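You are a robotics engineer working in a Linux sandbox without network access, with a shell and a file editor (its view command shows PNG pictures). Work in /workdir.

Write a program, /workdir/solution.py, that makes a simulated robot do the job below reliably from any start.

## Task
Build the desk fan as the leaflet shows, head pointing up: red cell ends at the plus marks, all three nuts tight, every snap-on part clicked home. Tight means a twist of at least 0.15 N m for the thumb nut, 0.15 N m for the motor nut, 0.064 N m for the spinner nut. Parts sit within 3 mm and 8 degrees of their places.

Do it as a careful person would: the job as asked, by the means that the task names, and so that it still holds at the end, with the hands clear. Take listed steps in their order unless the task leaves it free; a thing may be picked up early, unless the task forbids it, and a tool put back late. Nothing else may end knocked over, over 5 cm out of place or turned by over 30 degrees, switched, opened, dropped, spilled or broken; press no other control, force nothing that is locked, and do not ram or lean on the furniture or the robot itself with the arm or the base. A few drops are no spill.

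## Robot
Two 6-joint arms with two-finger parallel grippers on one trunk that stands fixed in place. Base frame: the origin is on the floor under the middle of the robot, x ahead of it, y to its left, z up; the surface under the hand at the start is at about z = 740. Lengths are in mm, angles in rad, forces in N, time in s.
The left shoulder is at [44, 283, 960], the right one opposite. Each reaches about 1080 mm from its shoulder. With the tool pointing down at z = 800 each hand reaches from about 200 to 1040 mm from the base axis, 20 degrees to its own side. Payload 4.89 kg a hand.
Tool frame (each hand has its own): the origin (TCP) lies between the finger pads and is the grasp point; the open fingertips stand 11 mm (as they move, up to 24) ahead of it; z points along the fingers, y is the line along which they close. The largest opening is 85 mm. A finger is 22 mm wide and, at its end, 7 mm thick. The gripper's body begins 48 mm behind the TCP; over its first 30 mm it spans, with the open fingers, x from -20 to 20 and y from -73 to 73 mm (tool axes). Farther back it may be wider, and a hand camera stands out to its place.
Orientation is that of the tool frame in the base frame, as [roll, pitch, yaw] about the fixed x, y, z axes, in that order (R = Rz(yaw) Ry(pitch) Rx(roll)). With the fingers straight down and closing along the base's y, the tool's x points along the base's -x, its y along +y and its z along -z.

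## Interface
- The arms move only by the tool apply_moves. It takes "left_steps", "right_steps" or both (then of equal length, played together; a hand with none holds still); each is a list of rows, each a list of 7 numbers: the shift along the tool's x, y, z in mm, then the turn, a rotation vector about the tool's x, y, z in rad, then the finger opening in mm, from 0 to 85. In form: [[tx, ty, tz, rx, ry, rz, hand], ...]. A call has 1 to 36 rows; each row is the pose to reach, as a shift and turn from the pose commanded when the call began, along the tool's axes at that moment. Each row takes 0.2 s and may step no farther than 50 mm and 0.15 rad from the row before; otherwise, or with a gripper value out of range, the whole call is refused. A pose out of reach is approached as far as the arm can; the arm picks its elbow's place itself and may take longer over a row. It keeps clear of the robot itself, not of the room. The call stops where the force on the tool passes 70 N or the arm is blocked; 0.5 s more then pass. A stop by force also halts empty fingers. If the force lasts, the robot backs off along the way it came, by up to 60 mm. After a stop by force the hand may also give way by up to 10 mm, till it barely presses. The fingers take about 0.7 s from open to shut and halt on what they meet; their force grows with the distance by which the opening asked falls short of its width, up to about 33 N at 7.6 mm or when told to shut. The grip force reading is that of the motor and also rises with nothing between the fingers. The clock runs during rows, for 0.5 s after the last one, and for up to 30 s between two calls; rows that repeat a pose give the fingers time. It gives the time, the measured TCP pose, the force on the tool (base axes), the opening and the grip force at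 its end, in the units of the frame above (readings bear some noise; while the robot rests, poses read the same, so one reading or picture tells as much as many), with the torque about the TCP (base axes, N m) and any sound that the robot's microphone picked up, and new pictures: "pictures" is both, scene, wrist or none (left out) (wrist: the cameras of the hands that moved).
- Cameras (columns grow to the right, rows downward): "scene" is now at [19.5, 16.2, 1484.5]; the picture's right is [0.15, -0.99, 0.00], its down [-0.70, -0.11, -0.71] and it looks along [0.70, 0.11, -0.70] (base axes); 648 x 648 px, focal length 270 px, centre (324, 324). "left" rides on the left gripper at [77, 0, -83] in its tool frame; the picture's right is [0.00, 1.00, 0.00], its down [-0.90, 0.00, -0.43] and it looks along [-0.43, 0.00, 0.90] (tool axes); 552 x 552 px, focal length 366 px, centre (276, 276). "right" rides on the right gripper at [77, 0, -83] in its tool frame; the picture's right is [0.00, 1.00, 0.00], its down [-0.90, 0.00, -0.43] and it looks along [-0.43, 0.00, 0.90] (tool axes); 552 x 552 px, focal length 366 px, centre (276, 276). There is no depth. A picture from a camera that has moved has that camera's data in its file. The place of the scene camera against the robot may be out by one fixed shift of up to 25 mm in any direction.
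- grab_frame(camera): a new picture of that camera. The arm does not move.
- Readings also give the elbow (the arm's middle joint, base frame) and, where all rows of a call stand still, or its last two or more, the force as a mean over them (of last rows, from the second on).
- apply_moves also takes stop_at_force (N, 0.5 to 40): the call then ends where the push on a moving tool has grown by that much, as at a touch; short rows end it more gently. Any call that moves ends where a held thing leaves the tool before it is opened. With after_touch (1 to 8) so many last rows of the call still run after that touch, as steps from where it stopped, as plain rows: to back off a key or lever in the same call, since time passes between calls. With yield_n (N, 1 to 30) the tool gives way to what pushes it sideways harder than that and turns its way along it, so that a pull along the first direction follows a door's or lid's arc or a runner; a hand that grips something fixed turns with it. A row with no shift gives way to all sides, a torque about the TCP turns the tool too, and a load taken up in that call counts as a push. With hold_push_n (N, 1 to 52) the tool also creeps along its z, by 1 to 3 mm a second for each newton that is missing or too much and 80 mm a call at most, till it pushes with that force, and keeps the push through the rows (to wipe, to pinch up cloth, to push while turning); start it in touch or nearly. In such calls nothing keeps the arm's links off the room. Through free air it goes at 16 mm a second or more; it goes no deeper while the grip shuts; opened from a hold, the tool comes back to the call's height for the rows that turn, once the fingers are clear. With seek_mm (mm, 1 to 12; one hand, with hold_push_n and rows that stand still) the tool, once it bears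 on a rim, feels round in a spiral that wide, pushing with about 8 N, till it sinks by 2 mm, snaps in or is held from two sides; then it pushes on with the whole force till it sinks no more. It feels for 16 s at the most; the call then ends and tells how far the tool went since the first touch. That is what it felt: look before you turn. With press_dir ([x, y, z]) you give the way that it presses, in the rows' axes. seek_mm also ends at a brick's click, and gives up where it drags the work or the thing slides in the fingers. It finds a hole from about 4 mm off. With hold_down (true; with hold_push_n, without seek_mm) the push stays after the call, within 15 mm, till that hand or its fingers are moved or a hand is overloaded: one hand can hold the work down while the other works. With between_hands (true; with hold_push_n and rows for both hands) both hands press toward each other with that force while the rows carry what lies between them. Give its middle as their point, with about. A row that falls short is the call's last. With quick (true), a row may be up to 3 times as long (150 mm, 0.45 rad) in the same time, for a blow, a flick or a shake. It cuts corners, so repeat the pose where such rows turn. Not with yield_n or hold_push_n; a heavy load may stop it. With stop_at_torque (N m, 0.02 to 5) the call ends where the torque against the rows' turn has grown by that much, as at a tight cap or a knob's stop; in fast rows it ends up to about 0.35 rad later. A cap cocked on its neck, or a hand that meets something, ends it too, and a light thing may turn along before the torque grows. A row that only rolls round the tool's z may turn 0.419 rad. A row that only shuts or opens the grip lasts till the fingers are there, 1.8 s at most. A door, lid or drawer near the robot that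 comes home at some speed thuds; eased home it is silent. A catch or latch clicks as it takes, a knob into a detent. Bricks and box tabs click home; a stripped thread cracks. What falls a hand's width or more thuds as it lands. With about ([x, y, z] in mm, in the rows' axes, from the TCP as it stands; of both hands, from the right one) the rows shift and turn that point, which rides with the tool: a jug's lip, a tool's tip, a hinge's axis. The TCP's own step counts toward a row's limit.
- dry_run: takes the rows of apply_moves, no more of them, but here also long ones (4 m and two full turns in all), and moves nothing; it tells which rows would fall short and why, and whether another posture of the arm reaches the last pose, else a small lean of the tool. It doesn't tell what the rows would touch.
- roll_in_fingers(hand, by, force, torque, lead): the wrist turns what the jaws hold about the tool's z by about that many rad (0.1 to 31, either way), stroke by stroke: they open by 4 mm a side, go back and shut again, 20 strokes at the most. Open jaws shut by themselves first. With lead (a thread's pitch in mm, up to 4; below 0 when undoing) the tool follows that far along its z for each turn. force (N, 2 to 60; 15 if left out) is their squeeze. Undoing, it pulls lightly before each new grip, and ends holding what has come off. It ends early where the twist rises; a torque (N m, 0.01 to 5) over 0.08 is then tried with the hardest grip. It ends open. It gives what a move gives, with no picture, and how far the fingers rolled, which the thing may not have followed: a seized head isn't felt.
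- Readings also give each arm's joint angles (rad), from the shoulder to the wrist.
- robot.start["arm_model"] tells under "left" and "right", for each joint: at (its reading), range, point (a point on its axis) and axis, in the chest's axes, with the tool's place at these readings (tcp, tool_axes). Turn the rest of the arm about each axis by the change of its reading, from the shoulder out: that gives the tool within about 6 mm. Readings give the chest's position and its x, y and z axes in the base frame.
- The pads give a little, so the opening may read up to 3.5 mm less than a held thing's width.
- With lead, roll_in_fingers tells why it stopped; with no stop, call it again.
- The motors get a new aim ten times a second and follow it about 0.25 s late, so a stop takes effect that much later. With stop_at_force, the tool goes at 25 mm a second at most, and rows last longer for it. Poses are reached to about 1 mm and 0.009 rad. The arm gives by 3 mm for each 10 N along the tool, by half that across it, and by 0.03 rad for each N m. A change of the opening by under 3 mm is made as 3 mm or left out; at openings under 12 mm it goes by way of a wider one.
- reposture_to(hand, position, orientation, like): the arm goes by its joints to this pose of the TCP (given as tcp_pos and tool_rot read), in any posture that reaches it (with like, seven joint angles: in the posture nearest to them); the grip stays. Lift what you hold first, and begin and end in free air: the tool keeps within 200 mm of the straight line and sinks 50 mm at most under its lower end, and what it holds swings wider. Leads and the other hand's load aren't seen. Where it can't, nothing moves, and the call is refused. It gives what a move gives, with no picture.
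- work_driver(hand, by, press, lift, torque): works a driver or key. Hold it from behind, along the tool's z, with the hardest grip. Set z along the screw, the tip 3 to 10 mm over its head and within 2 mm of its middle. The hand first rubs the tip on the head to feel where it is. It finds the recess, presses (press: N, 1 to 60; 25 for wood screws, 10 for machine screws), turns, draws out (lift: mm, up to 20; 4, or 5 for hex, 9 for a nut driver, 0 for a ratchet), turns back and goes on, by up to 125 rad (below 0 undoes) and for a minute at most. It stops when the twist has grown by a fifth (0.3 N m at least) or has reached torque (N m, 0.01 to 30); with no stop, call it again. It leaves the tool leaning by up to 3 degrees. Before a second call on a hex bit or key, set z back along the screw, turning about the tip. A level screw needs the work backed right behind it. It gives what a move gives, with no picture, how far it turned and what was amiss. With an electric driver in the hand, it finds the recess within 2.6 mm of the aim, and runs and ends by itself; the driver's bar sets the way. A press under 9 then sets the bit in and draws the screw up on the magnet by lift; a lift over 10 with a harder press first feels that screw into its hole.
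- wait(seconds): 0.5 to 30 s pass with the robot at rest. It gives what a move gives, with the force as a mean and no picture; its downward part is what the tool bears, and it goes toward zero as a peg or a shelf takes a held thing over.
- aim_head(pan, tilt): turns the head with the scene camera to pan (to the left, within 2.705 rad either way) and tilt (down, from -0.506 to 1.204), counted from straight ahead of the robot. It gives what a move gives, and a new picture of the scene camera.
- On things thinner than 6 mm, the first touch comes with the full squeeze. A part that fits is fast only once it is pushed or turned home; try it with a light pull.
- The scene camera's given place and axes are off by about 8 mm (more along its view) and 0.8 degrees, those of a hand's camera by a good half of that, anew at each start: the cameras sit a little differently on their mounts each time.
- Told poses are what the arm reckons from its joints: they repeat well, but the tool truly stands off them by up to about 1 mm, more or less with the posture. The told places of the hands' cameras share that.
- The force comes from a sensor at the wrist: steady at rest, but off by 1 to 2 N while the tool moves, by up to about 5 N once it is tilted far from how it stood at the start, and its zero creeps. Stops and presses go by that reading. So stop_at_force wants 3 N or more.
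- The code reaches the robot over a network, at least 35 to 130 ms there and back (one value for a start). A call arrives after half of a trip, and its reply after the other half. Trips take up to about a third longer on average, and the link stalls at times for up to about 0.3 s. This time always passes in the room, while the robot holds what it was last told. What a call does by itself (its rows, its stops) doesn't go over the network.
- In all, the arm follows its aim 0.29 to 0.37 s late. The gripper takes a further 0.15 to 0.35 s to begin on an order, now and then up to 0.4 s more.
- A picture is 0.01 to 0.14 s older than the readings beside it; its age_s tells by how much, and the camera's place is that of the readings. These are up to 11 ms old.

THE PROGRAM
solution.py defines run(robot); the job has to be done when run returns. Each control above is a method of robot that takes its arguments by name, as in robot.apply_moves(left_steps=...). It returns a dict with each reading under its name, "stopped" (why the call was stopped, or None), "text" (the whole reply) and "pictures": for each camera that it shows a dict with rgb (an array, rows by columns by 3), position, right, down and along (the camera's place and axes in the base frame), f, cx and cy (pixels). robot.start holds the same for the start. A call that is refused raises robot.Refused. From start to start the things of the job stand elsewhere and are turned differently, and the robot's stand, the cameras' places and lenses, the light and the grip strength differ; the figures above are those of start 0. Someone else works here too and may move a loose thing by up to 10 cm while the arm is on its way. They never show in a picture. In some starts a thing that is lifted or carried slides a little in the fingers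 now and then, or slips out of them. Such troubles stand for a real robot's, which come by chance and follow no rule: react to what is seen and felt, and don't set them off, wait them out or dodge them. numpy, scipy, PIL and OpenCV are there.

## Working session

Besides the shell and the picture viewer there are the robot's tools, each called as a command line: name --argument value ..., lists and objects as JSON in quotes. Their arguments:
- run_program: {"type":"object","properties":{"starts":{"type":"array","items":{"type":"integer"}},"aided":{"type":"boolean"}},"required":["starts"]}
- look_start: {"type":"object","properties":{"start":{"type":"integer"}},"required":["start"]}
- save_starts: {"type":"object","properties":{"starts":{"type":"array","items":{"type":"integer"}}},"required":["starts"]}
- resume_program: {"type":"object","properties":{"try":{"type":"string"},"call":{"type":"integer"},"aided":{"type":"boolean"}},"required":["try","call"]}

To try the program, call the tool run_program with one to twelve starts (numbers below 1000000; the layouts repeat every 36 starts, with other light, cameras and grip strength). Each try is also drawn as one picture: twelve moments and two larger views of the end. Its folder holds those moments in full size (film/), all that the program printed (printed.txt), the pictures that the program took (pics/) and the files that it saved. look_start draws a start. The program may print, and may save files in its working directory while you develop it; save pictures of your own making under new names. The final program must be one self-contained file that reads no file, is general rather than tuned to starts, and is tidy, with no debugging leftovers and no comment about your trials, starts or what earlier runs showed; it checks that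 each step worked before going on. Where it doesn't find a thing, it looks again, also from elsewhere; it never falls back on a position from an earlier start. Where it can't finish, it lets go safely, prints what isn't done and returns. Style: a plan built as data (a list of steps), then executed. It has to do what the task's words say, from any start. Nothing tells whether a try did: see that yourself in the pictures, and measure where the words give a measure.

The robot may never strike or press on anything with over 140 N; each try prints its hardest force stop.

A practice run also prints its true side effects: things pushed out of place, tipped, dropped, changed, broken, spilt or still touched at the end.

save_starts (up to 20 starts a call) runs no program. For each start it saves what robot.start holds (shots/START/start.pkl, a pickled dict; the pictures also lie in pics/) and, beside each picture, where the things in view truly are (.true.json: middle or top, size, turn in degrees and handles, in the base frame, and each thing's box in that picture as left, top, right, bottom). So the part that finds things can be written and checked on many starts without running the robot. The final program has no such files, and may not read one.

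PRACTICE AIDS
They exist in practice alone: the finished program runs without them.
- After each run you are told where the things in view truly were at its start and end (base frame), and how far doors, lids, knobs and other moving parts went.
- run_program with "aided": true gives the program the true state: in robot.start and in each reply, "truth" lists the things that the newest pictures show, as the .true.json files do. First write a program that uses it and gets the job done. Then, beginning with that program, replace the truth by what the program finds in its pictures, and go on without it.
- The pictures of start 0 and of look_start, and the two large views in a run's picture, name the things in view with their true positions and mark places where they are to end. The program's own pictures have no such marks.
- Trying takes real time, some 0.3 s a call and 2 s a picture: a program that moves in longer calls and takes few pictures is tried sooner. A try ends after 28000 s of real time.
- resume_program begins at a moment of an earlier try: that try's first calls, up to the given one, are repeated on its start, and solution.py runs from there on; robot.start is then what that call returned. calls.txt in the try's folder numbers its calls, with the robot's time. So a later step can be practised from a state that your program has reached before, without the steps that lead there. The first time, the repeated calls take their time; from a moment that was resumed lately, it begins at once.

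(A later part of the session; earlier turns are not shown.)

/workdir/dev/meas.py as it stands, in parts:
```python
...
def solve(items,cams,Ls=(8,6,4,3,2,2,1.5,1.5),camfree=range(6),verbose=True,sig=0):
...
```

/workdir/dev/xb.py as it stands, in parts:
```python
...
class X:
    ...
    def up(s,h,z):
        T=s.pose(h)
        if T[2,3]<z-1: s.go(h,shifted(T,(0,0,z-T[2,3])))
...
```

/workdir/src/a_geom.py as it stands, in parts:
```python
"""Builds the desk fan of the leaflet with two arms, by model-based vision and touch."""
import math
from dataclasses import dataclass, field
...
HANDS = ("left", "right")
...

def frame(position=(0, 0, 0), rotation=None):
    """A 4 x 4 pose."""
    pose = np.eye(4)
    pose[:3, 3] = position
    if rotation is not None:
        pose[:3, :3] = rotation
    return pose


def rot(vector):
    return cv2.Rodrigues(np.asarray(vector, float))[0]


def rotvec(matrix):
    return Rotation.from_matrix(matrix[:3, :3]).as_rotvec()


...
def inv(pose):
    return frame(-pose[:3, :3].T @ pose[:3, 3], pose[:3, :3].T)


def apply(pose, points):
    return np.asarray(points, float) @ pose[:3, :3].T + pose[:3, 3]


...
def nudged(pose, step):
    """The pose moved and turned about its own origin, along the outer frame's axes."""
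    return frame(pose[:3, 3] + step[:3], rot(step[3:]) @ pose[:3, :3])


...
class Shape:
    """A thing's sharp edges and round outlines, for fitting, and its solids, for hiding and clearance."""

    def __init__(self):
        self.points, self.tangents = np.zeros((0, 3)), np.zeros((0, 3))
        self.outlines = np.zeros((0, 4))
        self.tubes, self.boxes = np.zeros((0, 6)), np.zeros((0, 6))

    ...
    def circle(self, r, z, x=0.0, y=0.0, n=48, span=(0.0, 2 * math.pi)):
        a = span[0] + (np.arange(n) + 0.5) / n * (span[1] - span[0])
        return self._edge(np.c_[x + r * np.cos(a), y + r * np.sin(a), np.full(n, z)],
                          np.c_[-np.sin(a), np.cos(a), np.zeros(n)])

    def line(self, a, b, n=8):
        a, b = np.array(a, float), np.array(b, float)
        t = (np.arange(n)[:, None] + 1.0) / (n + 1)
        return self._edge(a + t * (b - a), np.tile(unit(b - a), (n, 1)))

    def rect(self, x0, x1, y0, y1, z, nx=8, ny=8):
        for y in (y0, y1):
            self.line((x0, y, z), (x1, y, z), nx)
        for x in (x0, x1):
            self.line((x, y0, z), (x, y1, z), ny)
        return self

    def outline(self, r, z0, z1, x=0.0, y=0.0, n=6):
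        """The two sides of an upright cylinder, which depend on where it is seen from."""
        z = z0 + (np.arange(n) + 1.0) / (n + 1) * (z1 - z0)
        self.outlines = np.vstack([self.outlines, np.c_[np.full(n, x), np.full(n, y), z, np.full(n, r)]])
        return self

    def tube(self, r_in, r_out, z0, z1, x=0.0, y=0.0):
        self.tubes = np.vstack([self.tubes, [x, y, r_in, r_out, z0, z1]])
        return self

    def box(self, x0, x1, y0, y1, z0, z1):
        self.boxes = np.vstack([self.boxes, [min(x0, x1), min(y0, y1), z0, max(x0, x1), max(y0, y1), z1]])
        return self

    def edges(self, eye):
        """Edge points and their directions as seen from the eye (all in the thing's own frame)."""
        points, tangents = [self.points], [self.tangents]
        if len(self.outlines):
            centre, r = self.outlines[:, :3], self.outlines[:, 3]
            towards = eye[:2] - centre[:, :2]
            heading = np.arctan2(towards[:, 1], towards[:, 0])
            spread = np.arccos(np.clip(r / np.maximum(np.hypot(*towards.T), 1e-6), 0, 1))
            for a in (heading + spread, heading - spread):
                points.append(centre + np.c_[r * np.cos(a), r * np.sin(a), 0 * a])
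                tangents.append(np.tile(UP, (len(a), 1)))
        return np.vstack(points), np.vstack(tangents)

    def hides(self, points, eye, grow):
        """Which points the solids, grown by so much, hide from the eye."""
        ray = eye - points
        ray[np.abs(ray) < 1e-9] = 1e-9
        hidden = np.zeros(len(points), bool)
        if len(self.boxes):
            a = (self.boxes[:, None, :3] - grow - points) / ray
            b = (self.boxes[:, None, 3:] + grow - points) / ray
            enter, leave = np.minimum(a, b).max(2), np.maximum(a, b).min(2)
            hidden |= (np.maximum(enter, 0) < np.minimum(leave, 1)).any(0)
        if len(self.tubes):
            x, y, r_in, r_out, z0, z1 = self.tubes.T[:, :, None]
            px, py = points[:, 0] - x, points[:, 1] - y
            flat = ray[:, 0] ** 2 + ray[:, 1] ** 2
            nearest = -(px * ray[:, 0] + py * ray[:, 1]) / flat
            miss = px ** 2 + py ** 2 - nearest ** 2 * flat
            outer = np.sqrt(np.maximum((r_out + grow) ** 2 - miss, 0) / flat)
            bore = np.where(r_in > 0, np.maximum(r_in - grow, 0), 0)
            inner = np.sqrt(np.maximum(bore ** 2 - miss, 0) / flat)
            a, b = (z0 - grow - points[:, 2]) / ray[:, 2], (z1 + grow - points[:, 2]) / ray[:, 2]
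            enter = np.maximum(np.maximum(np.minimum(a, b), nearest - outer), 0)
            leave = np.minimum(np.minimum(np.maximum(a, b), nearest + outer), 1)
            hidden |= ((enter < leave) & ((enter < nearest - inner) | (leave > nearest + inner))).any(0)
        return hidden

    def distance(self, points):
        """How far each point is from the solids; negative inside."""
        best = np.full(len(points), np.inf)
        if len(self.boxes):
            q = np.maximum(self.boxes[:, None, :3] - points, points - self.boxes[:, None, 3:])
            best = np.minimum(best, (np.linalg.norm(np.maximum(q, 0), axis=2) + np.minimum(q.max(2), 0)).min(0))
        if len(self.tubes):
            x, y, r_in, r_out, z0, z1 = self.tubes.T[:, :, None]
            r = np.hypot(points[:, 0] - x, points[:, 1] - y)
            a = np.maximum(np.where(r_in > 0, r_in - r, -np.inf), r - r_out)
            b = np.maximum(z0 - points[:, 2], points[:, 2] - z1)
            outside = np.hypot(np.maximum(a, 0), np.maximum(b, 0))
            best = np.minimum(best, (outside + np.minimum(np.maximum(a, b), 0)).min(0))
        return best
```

View /workdir/view/a.png

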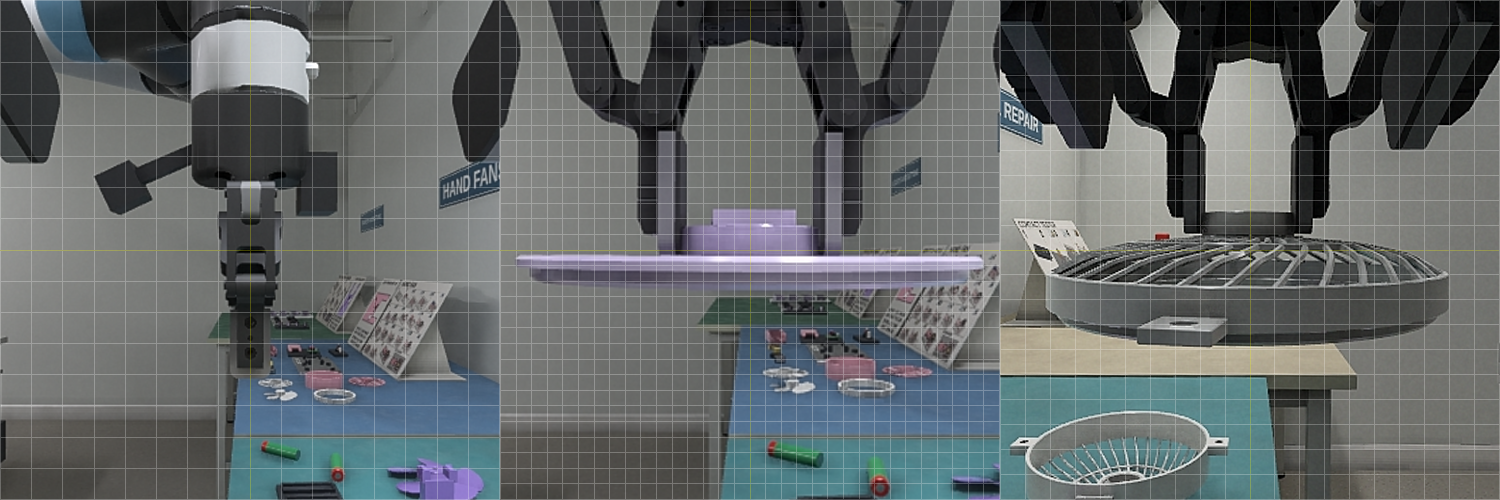

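```bash
cd /workdir
python3 - <<'E'
s=open('src/a_geom.py').read()
s=s.replace('''    def __init__(self):
        self.points''','''    def __init__(self, laid=None):
        self.laid = np.eye(4) if laid is None else laid
        self.unlaid = inv(self.laid)
        self.points''')
s=s.replace('''        points, tangents = [self.points], [self.tangents]
''','''        eye = apply(self.unlaid, eye)
        points, tangents = [self.points], [self.tangents]
''')
s=s.replace("        return np.vstack(points), np.vstack(tangents)","        return apply(self.laid, np.vstack(points)), np.vstack(tangents) @ self.laid[:3, :3].T")
s=s.replace('''        ray = eye - points
''','''        points = apply(self.unlaid, points)
        ray = apply(self.unlaid, eye) - points
''')
s=s.replace('''        best = np.full(len(points), np.inf)
''','''        points = apply(self.unlaid, points)
        best = np.full(len(points), np.inf)
''')
open('src/a_geom.py','w').write(s)
E
cat > src/b_shapes.py <<'E'

# Each part's frame stands in the middle of its underside, z up. In the base's frame the ballast
# lies towards +y and the knob towards -y.

SIDES = (1, -1)


def base_shape():
    s = Shape().tube(67, 70, 0, 29.6).tube(0, 70, 0, 6).tube(0, 9.7, 0, 47.1).tube(0, 4, 0, 65)
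    s.circle(70, 29.6, n=90).circle(68.1, 29.6, n=90).circle(70, 2.2, n=60)
    s.outline(9.65, 8, 47).outline(3.95, 47, 62).circle(9.65, 47.1, n=24)
    s.circle(18.85, 13.5, 0, 42).tube(16.6, 18.85, 0, 13.5, 0, 42)
    s.rect(-23.3, 23.3, -58.4, -27.5, 10.2)
    for g in SIDES:
        s.rect(g * 37 - 11.7, g * 37 + 11.7, -35.3, 35.3, 12.7, 5, 14)
        s.box(g * 25.3, g * 27.3, -35.3, 35.3, 0, 12.7).box(g * 46.7, g * 48.7, -35.3, 35.3, 0, 12.7)
        for a in SIDES:
            for b in SIDES:
                s.line((g * 37 + a * 1.1, 24 + b, 6), (g * 37 + a * 1.1, 24 + 6 * b, 6), 3)
                s.line((g * 37 + b, 24 + a * 1.1, 6), (g * 37 + 6 * b, 24 + a * 1.1, 6), 3)
    return s


def ballast_shape():
    s = Shape().tube(0, 16, 0, 19).tube(0, 15, 0, 20)
    return s.circle(15, 20).circle(16, 19).outline(16, 0, 19).circle(16, 0.8, n=24)


def cell_shape():
    """It lies along x, the red end towards +x."""
    s = Shape(frame((0, 0, 9), rot((0, math.pi / 2, 0)))).tube(0, 9.1, -32.3, 32.3)
    return s.circle(8.9, -32.2, n=24).circle(8.9, 32.2, n=24).circle(9.1, 23.3, n=24).outline(9.15, -32, 32, n=16)


def board_shape():
    s = Shape().box(-20, 20, -12, 12, 0, 1.4).tube(0, 7.5, 0, 11.3).tube(0, 3, 0, 31).box(-18, -12, -2, 8, 0, 6.5)
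    s.rect(-20.1, 20.1, -12.05, 12.05, 1.3, 12, 8).rect(-18, -12, -2, 8, 6.5, 3, 4)
    return s.circle(7.5, 11.3, n=24).outline(7.5, 2, 11, n=4).outline(2.95, 13, 30, n=8).circle(2.2, 31, n=10)


def deck_shape():
    s = Shape().tube(10.7, 69.5, 4, 7).tube(64, 66.5, 0, 4).tube(10.7, 21.9, 4, 16)
    s.circle(69.5, 7, n=90).circle(10.67, 16).circle(21.9, 16).circle(5.36, 7, 0, -43, n=24)
    for g in SIDES:
        s.box(-12, 12, g * 15.5, g * 18.5, 16, 20.5)
    return s


def knob_shape():
    """Its mark points towards -y."""
    s = Shape().tube(0, 12, 0, 12.6).tube(0, 11, 0, 13.7)
    s.circle(11.05, 13.7, n=32).circle(12, 12.6, n=32).circle(12, 0.2, n=32).outline(12, 0, 9)
    return s.rect(-1.3, 1.3, -11, -1, 13.7, 1, 8)


def yoke_shape():
    s = Shape().box(-94, 94, -14.8, 14.8, 0, 7.4).circle(4.8, 7.4, n=20)
    for g in SIDES:
        s.line((-78, g * 14.8, 7.4), (78, g * 14.8, 7.4), 24).box(g * 78, g * 94, -16.5, 16.5, 0, 71)
        s.line((g * 94, -10.5, 71), (g * 94, 10.5, 71), 6).line((g * 78, -10.5, 71), (g * 78, 10.5, 71), 6)
        for e in SIDES:
            s.box(g * 78, g * 94, e * 10.5, e * 17, 71, 80.3).box(g * 78, g * 94, e * 12, e * 17, 71, 81.8)
            s.box(g * 78, g * 94, e * 17, e * 20, 71, 79)
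            s.line((g * 78, e * 12, 81.8), (g * 94, e * 12, 81.8), 5)
            s.line((g * 81, e * 17, 81.8), (g * 91, e * 17, 81.8), 4)
            for x in (78.1, 94):
                s.line((g * x, e * 16.5, 8), (g * x, e * 16.5, 67), 10)
                s.line((g * x, e * 12, 81.8), (g * x, e * 20, 81.8), 3)
    return s


def thumb_nut_shape():
    s = Shape().tube(4.3, 14.7, 5.5, 16.1).tube(4.3, 8.8, 0, 5.5)
    return s.circle(14.7, 16.1).circle(4.33, 16.1, n=20).circle(14.7, 5.5).outline(14.8, 5.5, 16)


def lug(s, side, bottom, top):
    s.box(-9, 9, side * 74, side * 91, bottom, top).circle(3.42, top, 0, side * 83.15, n=16)
    s.line((-9, side * 91.1, top), (9, side * 91.1, top), 6)
    for e in SIDES:
        s.line((e * 9, side * 75, top), (e * 9, side * 91, top), 6)


def motor_guard_shape():
    s = Shape().tube(72.2, 75.1, 32.4, 58).tube(17, 19.8, 0, 24.2).tube(0, 27, 0, 3)
    s.circle(75.15, 58, n=90).circle(72.2, 32.4, n=60).circle(19.85, 24.2, n=32).circle(17.75, 24.2, n=32)
    s.circle(27, 3.1, n=32)
    for r0, r1, z0, z1 in ((27, 42, 0, 7), (42, 55, 6, 15), (55, 66, 14, 24), (66, 73, 23, 32)):
        s.tube(r0, r1, z0, z1)
    for g in SIDES:
        lug(s, g, 50, 58)
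        s.box(g * 74, g * 93.3, -10.1, 10.1, 37.5, 48.2).line((g * 93.3, -10, 48.2), (g * 93.3, 10, 48.2), 6)
        for e in SIDES:
            s.line((g * 78, e * 10.1, 48.2), (g * 93, e * 10.1, 48.2), 5)
    return s


def cap_shape():
    s = Shape().box(-7.5, 7.5, -20.2, 20.2, 9, 15.7)
    s.rect(-7.75, 7.75, -20.4, 20.4, 15.9, 5, 14).rect(-7.75, 7.75, -20.4, 20.4, 8.8, 5, 14)
    for g in SIDES:
        s.box(-4.6, 4.6, g * 17.5, g * 20.6, 0, 9).line((-4.6, g * 20.6, 0), (4.6, g * 20.6, 0), 4)
        for e in SIDES:
            s.line((e * 4.6, g * 20.6, 0), (e * 4.6, g * 20.6, 8), 3)
    return s


def motor_shape():
    """Its flats face along y."""
    half, x = math.asin(12 / 16), math.sqrt(16 ** 2 - 12 ** 2)
    s = Shape().box(-x, x, -12, 12, 0, 29.8).box(-13.8, 13.8, -8, 8, 0, 29.8).box(-15.5, 15.5, -4, 4, 0, 29.8)
    s.tube(0, 5, 0, 33.6).tube(0, 3, 0, 67.8).circle(5, 33.6, n=16).outline(3, 37, 66, n=12).circle(2.2, 67.8, n=10)
    for z in (29.8, 4.7):
        for g in SIDES:
            middle = 0 if g > 0 else math.pi
            s.circle(16, z, n=10, span=(middle - half, middle + half)).line((-x, g * 12.05, z), (x, g * 12.05, z))
    return s


def motor_nut_shape():
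    s = Shape().tube(9, 24.1, 14.3, 16.8).tube(20.5, 24.3, 0, 14.3)
    return s.circle(24.1, 16.8).circle(9.05, 16.8, n=32).circle(24.45, 0).outline(24.5, 0, 14)


BLADE = np.array([(15.6, -6.9, 1.9), (33.7, -16.2, 1.9), (47.3, -18.6, 1.9), (59.3, -11.3, 1.9), (65.1, 2.6, 3.8),
                  (65.3, 15.1, 6.7), (61.8, 25.7, 9.2), (55.8, 33.7, 11.3), (47.3, 37.4, 13.5), (39.3, 32.1, 13.4),
                  (31.1, 20.6, 13.4), (21.4, 11.0, 13.4), (15.4, 7.2, 13.4)])


def rotor_shape():
    s = Shape().tube(3.4, 14, 0, 21.6).tube(14, 66, 0, 1.9).circle(14, 21.6, n=32).circle(3.45, 21.6, n=16)
    for k in range(5):
        corners = BLADE @ rot((0, 0, k * 2 * math.pi / 5)).T
        for a, b in zip(corners, corners[1:]):
            s.line(a, b, 2)
    return s


def spinner_nut_shape():
    s = Shape().tube(0, 12.6, 0, 11.8).tube(0, 9, 0, 14.8).tube(0, 4, 0, 16.5)
    return s.circle(12.7, 11.8, n=40).circle(12.7, 0, n=40).outline(12.8, 0, 12)


def domed_guard_shape():
    s = Shape().tube(72, 75.1, 4.1, 15.7).tube(69.5, 71.7, 0, 4.1).tube(15.4, 18.4, 29, 37.3).tube(0, 22, 26, 29.1)
    s.circle(75.1, 15.7, n=90).circle(75.1, 4.1, n=90).circle(22, 29.1, n=32)
    s.circle(18.43, 37.3, n=32).circle(15.4, 37.3, n=32).circle(15.4, 29.3, n=32)
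    for r0, r1, z0, z1 in ((22, 45, 24, 28), (45, 60, 19, 24), (60, 70, 14, 18)):
        s.tube(r0, r1, z0, z1)
    for g in SIDES:
        lug(s, g, 4.1, 7.9)
    return s


def rivet_shape():
    s = Shape().tube(0, 6.5, 10.7, 20.7).tube(0, 2.75, 0, 10.7)
    return s.circle(6.47, 20.7, n=24).circle(6.47, 10.7, n=24).outline(6.47, 10.7, 20.7).outline(2.75, 1, 10)


def plug_shape():
    s = Shape().tube(0, 19.1, 8.5, 15.2).tube(0, 17.6, 8.5, 16.8).tube(0, 15, 0, 8.5)
    s.circle(11.1, 16.8, n=32).circle(17.6, 16.8).circle(19.1, 15.2).circle(19.1, 8.55)
    return s.outline(19.1, 8.5, 15.2, n=3).circle(14.9, 0.5)


def tip_of(opening):
    """How far the fingertips stand ahead of the TCP."""
    return math.sqrt(57.49 ** 2 - (opening / 2 - 5.5) ** 2) - 33.0


def finger_shape(opening):
    """The gripper in the tool frame, as its own camera sees it."""
    tip, s = tip_of(opening), Shape().box(-25, 25, -45, 45, -140, -48)
    for g in SIDES:
        inner, outer = g * (opening / 2 + 0.1), g * (opening / 2 + 6.75)
        s.box(-11, 11, inner, outer, tip - 37.3, tip - 2).box(-9, 9, inner, outer, tip - 3, tip)
        s.box(-7, 7, inner, outer + g * 6, tip - 45, tip - 5)
        s.box(-19, 19, inner + g * 1.5, outer + g * 8, tip - 80, tip - 39)
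        s.box(-14, 14, outer, outer + g * 26, tip - 90, tip - 44)
    return s


def pad_shape(opening):
    """The edges of the finger pads that stand out in the hand's picture."""
    tip, s = tip_of(opening), Shape()
    for g in SIDES:
        inner, outer = g * (opening / 2 + 0.1), g * (opening / 2 + 6.75)
        s.line((-11, inner, tip - 37), (-11, inner, tip - 5), 12).line((-6, inner, tip), (6, inner, tip), 6)
        s.line((10.4, inner, tip - 2.4), (10.4, outer, tip - 2.4), 5)
        s.line((11, inner + g * 1.4, tip - 37.3), (11, outer, tip - 37.3), 4)
        s.line((11, outer, tip - 37), (11, outer, tip - 5), 12)
    return s

E
cat > src/c_fit.py <<'E'

# --------------------------------------------------------------------------- fitting shapes to pictures

class View:
    """One picture of a hand's camera, with the places of the camera and the tool."""

    def __init__(self, picture, tool, opening, correction, held=None):
        self.rgb, self.f = np.asarray(picture["rgb"], np.uint8), float(picture["f"])
        self.centre = np.array([picture["cx"], picture["cy"]], float) - 0.5
        axes = np.array([picture["right"], picture["down"], picture["along"]], float).T
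        self.told = frame(picture["position"], Rotation.from_matrix(axes).as_matrix())
        self.tool, self.opening, self.correction = tool, opening, correction
        self.riders = [(finger_shape(opening), np.eye(4))] + ([held] if held else [])
        self.cache = {}

    @property
    def pose(self):
        return self.told @ self.correction

    @property
    def eye(self):
        return self.pose[:3, 3]

    def from_tool(self, riders=1):
        """The same picture, placed in the tool frame."""
        view = copy.copy(self)
        view.told, view.tool, view.riders = inv(self.tool) @ self.told, np.eye(4), self.riders[:riders]
        return view

    def project(self, points):
        q = apply(inv(self.pose), points)
        return self.centre + self.f * q[..., :2] / np.maximum(q[..., 2:], 1.0)

    def shows(self, points, blockers=(), border=6):
        """Which points lie in the picture and not behind the fingers, their load or a blocker."""
        pixels = self.project(points)
        seen = (pixels > border).all(1) & (pixels < np.array(self.rgb.shape[1::-1]) - 1 - border).all(1)
        for shape, pose, grow in [(s, self.tool @ p, 1.2) for s, p in self.riders] + [(*b, -0.2) for b in blockers]:
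            back = inv(pose)
            seen[seen] = ~shape.hides(apply(back, points[seen]), apply(back, self.eye), grow)
        return seen

    def cached(self, name, make):
        if name not in self.cache:
            self.cache[name] = make()
        return self.cache[name]

    @property
    def smooth(self):
        """The picture with its dark tones lifted and its grain smoothed."""
        def make():
            lifted = 255 * ((self.rgb.astype(np.float32) + 12) / 267) ** 0.75
            return cv2.GaussianBlur(lifted, (0, 0), 0.7)
        return self.cached("smooth", make)

    @property
    def edge_maps(self):
        """For eight directions, how clear an edge across that direction lies at or beside each pixel (0 to 1)."""
        def make():
            gx, gy = (cv2.Sobel(self.smooth, cv2.CV_32F, *d, scale=1 / 8) for d in ((1, 0), (0, 1)))
            xx, xy, yy = (cv2.blur((a * b).sum(2), (3, 3)) for a, b in ((gx, gx), (gx, gy), (gy, gy)))
            maps = []
            for a in np.arange(8) * math.pi / 8:
                power = np.sqrt(np.maximum((xx - yy) * math.cos(2 * a) + 2 * xy * math.sin(2 * a), 0))
                power = power * (power ** 2 / (xx + yy + 1e-3))
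                maps.append(cv2.GaussianBlur(power / (power + 6), (0, 0), 0.6))
            return np.array(maps)
        return self.cached("edges", make)


def visible_edges(view, shape, pose, blockers):
    """The shape's edge points that the view shows, and the direction across each edge in the picture."""
    eye = apply(inv(pose), view.eye)
    points, tangents = shape.edges(eye)
    keep = ~shape.hides(points, eye, -0.25)
    keep[keep] = view.shows(apply(pose, points[keep]), blockers)
    points, tangents = points[keep], tangents[keep]
    along = view.project(apply(pose, points + 0.2 * tangents)) - view.project(apply(pose, points))
    length = np.linalg.norm(along, axis=1)
    keep = length > 0.03
    return points[keep], tangents[keep], along[keep][:, ::-1] * [-1, 1] / length[keep, None]


def edge_offsets(view, pixels, normals, reach):
    """How far along each normal the nearest clear edge lies, in pixels, and a weight for it."""
    steps = np.arange(-reach - 1, reach + 1.01, 0.25)
    across = pixels[:, None] + steps[:, None] * normals[:, None]
    profile = 0
    for side in (-1, 0, 1):
        at = (across + side * normals[:, None, ::-1] * [1, -1]).astype(np.float32)
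        profile = profile + cv2.remap(view.smooth, at[..., 0], at[..., 1], cv2.INTER_CUBIC) / 3
    slope, steps = np.linalg.norm(profile[:, 4:] - profile[:, :-4], axis=2), steps[2:-2]
    middle = slope[:, 1:-1]
    peak = (middle >= slope[:, :-2]) & (middle > slope[:, 2:]) & (middle > 4)
    merit = np.where(peak, np.sqrt(middle) * np.exp(-0.5 * (steps[1:-1] / (0.6 * reach)) ** 2), 0)
    row, k = np.arange(len(pixels)), merit.argmax(1) + 1
    a, b, c = slope[row, k - 1], slope[row, k], slope[row, k + 1]
    offset = steps[k] + 0.25 * np.clip(0.5 * (a - c) / np.minimum(a - 2 * b + c, -1e-6), -1, 1)
    return offset, np.where(merit.max(1) > 0, np.minimum(b / 20, 1), 0)


@dataclass
class Match:
    """Points of a shape's edges, paired with the edges that a view shows."""
    view: View
    points: np.ndarray
    normals: np.ndarray
    pixels: np.ndarray
    weights: np.ndarray

    def linear(self, pose):
        """The misses in pixels, and how they change with a step of the thing and of the camera."""
        world, camera = apply(pose, self.points), self.view.pose
        q = apply(inv(camera), world)
        miss = ((self.view.project(world) - self.pixels) * self.normals).sum(1)
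        pull = self.view.f / q[:, 2:] * np.c_[self.normals, -(self.normals * q[:, :2]).sum(1) / q[:, 2]]
        outer = pull @ camera[:3, :3].T
        return miss, np.c_[outer, np.cross(world - pose[:3, 3], outer)], -np.c_[pull, np.cross(q, pull)]


def match_edges(view, shape, pose, reach, blockers=()):
    points, _, normals = visible_edges(view, shape, pose, blockers)
    pixels = view.project(apply(pose, points))
    offset, weights = edge_offsets(view, pixels, normals, reach) if len(points) else (np.zeros(0), np.zeros(0))
    return Match(view, points, normals, pixels + offset[:, None] * normals, weights)


@dataclass
class Fit:
    pose: np.ndarray
    share: float        # of the edge points in sight, the share that lies on a clear edge
    count: int          # edge points in sight
    spread: np.ndarray  # how uncertain each of the six steps is


def refine(shape, pose, views, leeway, blockers=(), reaches=(4, 3, 2, 1.5, 1.5), expected=None):
    """Draws the shape onto the edges in the views. leeway: how far it may be off, in mm and rad."""
    expected = pose if expected is None else expected
    stiffness = np.diag(1 / np.maximum(leeway, 1e-5) ** 2)
    for reach in reaches:
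        matches = [match_edges(view, shape, pose, reach, blockers) for view in views]
        clear = np.concatenate([m.weights for m in matches])
        for _ in range(3):
            miss, slope, _ = (np.concatenate(part) for part in zip(*(m.linear(pose) for m in matches)))
            weight = clear / (1 + (miss / (0.25 * reach)) ** 2) * min(4, 200 / max(len(miss), 1))
            off = np.r_[pose[:3, 3] - expected[:3, 3], rotvec(pose[:3, :3] @ expected[:3, :3].T)]
            normal = slope.T @ (slope * weight[:, None]) + stiffness
            pose = nudged(pose, -np.linalg.solve(normal, slope.T @ (weight * miss) + stiffness @ off))
    share = float(np.mean((np.abs(miss) < 0.8) * np.minimum(2 * clear, 1))) if len(miss) else 0.0
    return Fit(pose, share, len(miss), np.sqrt(np.diag(np.linalg.inv(normal))))


def edge_scores(shape, poses, views, blockers=(), seen_at=None):
    """How well the shape's edges lie on the pictures' edges at each of these poses (0 to 1)."""
    total, count = np.zeros(len(poses)), 0
    for view in views:
        points, tangents, _ = visible_edges(view, shape, poses[len(poses) // 2] if seen_at is None else seen_at,
                                            blockers)
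        thin = max(1, len(points) // 130)
        points, tangents = points[::thin], tangents[::thin]
        to_camera = (inv(view.pose) @ poses).astype(np.float32)
        turn = to_camera[:, :3, :3].transpose(0, 2, 1)
        q, t = points.astype(np.float32) @ turn + to_camera[:, None, :3, 3], tangents.astype(np.float32) @ turn
        flat = q[..., :2] / q[..., 2:]
        along = t[..., :2] - flat * t[..., 2:]
        direction = np.rint(np.arctan2(along[..., 0], -along[..., 1]) * (8 / math.pi)).astype(int) % 8
        pixel = np.rint(view.centre + view.f * flat).astype(int)
        pixel = np.clip(pixel, 0, np.array(view.rgb.shape[1::-1]) - 1)
        total += view.edge_maps[direction, pixel[..., 1], pixel[..., 0]].sum(1)
        count += len(points)
    return total / max(count, 1)


def ladder(half, step):
    n = int(math.ceil(half / step))
    return np.arange(-n, n + 1) * step


def pose_grid(pose, xs=(0,), ys=(0,), zs=(0,), turns=((0, 0, 0),)):
    """The pose under every pairing of these shifts and turns, along the outer frame's axes."""
    shifts = np.stack(np.meshgrid(xs, ys, zs), -1).reshape(-1, 3)
    poses = np.repeat([nudged(pose, np.r_[0, 0, 0, t]) for t in turns], len(shifts), axis=0)
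    poses[:, :3, 3] += np.tile(shifts, (len(turns), 1))
    return poses


def about_z(angles):
    return [(0, 0, a) for a in angles]


def search(shape, poses, views, leeway, blockers=(), tries=3, expected=None):
    """Refines the few best and distinct poses of a grid and gives the best fit."""
    scores, fits = edge_scores(shape, poses, views, blockers, expected), []
    probe = shape.edges(np.array([0, 0, 1e3]))[0][::7]
    for _ in range(tries):
        start = poses[scores.argmax()]
        fits.append(refine(shape, start, views, leeway, blockers, (3, 2, 1.5, 1.5)))
        apart = np.abs(probe @ (poses - start)[:, :3, :3].transpose(0, 2, 1) + (poses - start)[:, None, :3, 3])
        scores = np.where(apart.max((1, 2)) < 1.6, -1, scores)
        if scores.max() < 0:
            break
    return max(fits, key=lambda fit: fit.share)


def camera_from_pads(view):
    """A first correction of the camera's place, from where the finger pads appear."""
    own, shape = view.from_tool(riders=0), pad_shape(view.opening)
    shifts = pose_grid(np.eye(4), ladder(12, 0.7), ladder(12, 0.7), ladder(24, 1.0))
    shifts[:, :3, 3] = shifts[:, :3, 3] @ own.pose[:3, :3].T
    fit = search(shape, shifts, [own], [20, 20, 20, 0.015, 0.015, 0.015], tries=6)
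    return inv(own.told) @ inv(fit.pose) @ own.pose, fit.share


def camera_from_turns(views, shape, poses):
    """The camera's correction that lets one still thing, found at these poses, and the pads agree in all views."""
    correction, pose = views[0].correction, poses[0]
    pads = [view.from_tool(riders=0) for view in views]
    for reach in (1.5, 2, 1.5, 1.5):
        matches = [match_edges(v, shape, p, reach) for v, p in zip(views, poses)]
        pad_matches = [match_edges(v, pad_shape(v.opening), np.eye(4), 2) for v in pads]
        for softness in (5, 1, 0.4, 0.4):
            normal, pull = np.diag([0, 0, 0, 1e5, 1e5, 0, 0, 0, 0, 0, 0, 0]) + 1e-6 * np.eye(12), np.zeros(12)
            for m, moves, weight in [(m, 1, 1.0) for m in matches] + [(m, 0, 0.5) for m in pad_matches]:
                miss, thing, camera = m.linear(pose if moves else np.eye(4))
                slope, weight = np.c_[thing * moves, camera], weight * m.weights / (1 + (miss / softness) ** 2)
                normal, pull = normal + slope.T @ (slope * weight[:, None]), pull + slope.T @ (weight * miss)
            step = -np.linalg.solve(normal, pull)
            pose, correction = nudged(pose, step[:6]), correction @ frame(step[6:9], rot(step[9:]))
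            for view in views + pads:
                view.correction = correction
        poses = [pose] * len(views)
    return correction, refine(shape, pose, views, np.full(6, 1e-5), reaches=(1.5,))

E
sed -i 's/^import math$/import copy\nimport math/' src/a_geom.py
cat > dev/build.sh <<'E'
#!/bin/bash
# build.sh [extra dev file]: concatenates the sources into solution.py
cd /workdir; cat src/[a-z]_*.py > dev/fan.py; cat dev/fan.py $1 > solution.py
E
chmod +x dev/build.sh; dev/build.sh
cat > dev/t1.py <<'E'
from fan import *
import pickle,time
np.set_printoptions(precision=2,suppress=True,linewidth=150)
for s in range(20):
    d=pickle.load(open(f'shots/{s}/start.pkl','rb')); o=[]
    for h in HANDS:
        tool=frame(d[h+'_tcp_pos'],Rotation.from_euler('xyz',d[h+'_tool_rot']).as_matrix())
        v=View(d['pictures'][h],tool,d[h+'_gripper_width'],np.eye(4)); t=time.time()
        c,sh=camera_from_pads(v); o.append(f"{h} f {v.f:.0f} {c[:3,3]} {rotvec(c)*1000} {sh:.2f} {time.time()-t:.1f}s")
    print(s,*o)
E
python3 dev/t1.py
```

```text
0 left f 366 [-0.98 -0.1  10.74] [ 0.66 -1.89  3.37] 0.99 0.8s right f 366 [ 1.41  1.39 -0.9 ] [ 2.4  -0.94  3.09] 0.99 0.5s
1 left f 366 [ 1.83  1.16 -4.12] [ 7.54 -2.77 -1.7 ] 1.00 0.5s right f 366 [ 3.8   1.48 17.14] [11.17 -7.62  2.34] 0.99 0.5s
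2 left f 366 [ 0.65 -2.51  3.66] [-1.92  2.42 -2.82] 0.95 0.7s right f 366 [-0.86 -1.9   0.68] [10.69  1.91  9.57] 0.97 0.5s
3 left f 366 [-1.87 -0.18  6.28] [-6.23  5.85  2.41] 0.85 0.5s right f 366 [ 0.83 -0.08 13.27] [ 4.22 -6.07  0.56] 1.00 0.6s
4 left f 366 [ 1.04 -2.27  2.19] [-0.79 -6.07 -5.  ] 0.98 0.5s right f 366 [-1.99  4.36 -1.33] [-4.39  1.43  5.76] 0.99 0.5s
5 left f 366 [ 0.26  0.06 -5.14] [6.38 3.58 7.23] 1.00 0.5s right f 366 [ 5.9  -3.14 -0.81] [ 0.19  6.66 11.6 ] 0.97 0.6s
6 left f 366 [-1.19 -2.27 -8.78] [ 4.52 -3.38  0.83] 1.00 0.5s right f 366 [ 3.81 -0.63 -2.08] [-2.28  3.85  2.52] 0.99 0.5s
7 left f 366 [-1.32  0.89  0.37] [ 2.64  1.74 -7.91] 0.99 0.5s right f 366 [ 5.51 -0.33 -0.49] [ 9.33  0.4  -2.51] 1.00 0.6s
8 left f 366 [0.4  1.68 1.1 ] [ 5.05 -2.87 -1.91] 0.99 0.5s right f 366 [ 3.64 -1.3  -2.13] [ 2.71 -7.   -4.49] 1.00 0.5s
9 left f 366 [-4.44  1.33  5.56] [1.19 5.73 1.57] 1.00 0.5s right f 366 [0.85 0.3  7.36] [ 0.02  6.27 -2.4 ] 0.97 0.6s
10 left f 366 [-1.22 -0.18 -3.45] [-7.18  0.79 -0.47] 1.00 0.5s right f 366 [ 0.74 -2.17  2.78] [ 4.02 -2.72 -6.12] 0.99 0.5s
11 left f 366 [-3.92 -1.1  -1.93] [5.1  0.11 4.33] 1.00 0.5s right f 366 [-1.27  5.38 -4.89] [-5.88  1.66 -2.48] 0.99 0.6s
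12 left f 366 [-1.09  5.16  0.02] [-0.75 -5.17 -3.59] 1.00 0.5s right f 366 [-6.59  2.55 -4.17] [-0.24  0.94 -1.07] 1.00 0.5s
13 left f 366 [ 1.02  5.3  -5.25] [ 3.94  1.01 -0.72] 0.97 0.5s right f 366 [ 2.53  0.67 -4.17] [ 7.38 -8.54 -1.71] 1.00 0.6s
14 left f 366 [-0.95  3.81 -2.95] [ 7.25 -0.69  5.37] 1.00 0.5s right f 366 [ 0.16 -0.98 -1.44] [10.77  3.58 -0.49] 0.99 0.5s
15 left f 366 [ 1.8  -1.11  3.35] [-0.16 -0.68 -0.29] 1.00 0.5s right f 366 [-1.24 -3.67  0.03] [ 0.25 -4.59  4.6 ] 1.00 0.6s
16 left f 366 [-2.89  0.11 -5.77] [-6.39 -3.44 -4.36] 1.00 0.5s right f 366 [ 2.77 -0.83 -8.53] [0.36 0.47 4.81] 1.00 0.5s
17 left f 366 [-3.75  3.57  4.92] [-1.28  2.46  0.35] 1.00 0.5s right f 366 [-1.53 -1.91 -7.31] [ 2.58 -1.61 -3.82] 1.00 0.6s
18 left f 366 [ 2.75 -0.37  3.28] [ 1.95 -7.45 -4.17] 1.00 0.5s right f 366 [-1.56  3.21  7.72] [-1.66 -8.69 -3.9 ] 1.00 0.5s
19 left f 366 [ 1.41  1.82 -6.89] [-7.2   0.65  1.89] 0.99 0.5s right f 366 [ 0.74  2.7  -1.28] [-1.65 -4.63  4.49] 1.00 0.6s
```

```bash
cd /workdir; ls src dev runs
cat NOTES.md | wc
```

```text
dev:
__pycache__
base.py
build.sh
data3.py
fan.py
m1.py
m2.py
m3.py
m4.py
m5.py
m6.py
m7.py
meas.py
mont.py
t1.py
v1.py
v2.py
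xb.py

runs:
002_start3
003_start3
004_start3
005_start3

src:
__pycache__
a_geom.py
b_shapes.py
c_fit.py
     19     434    2832
```

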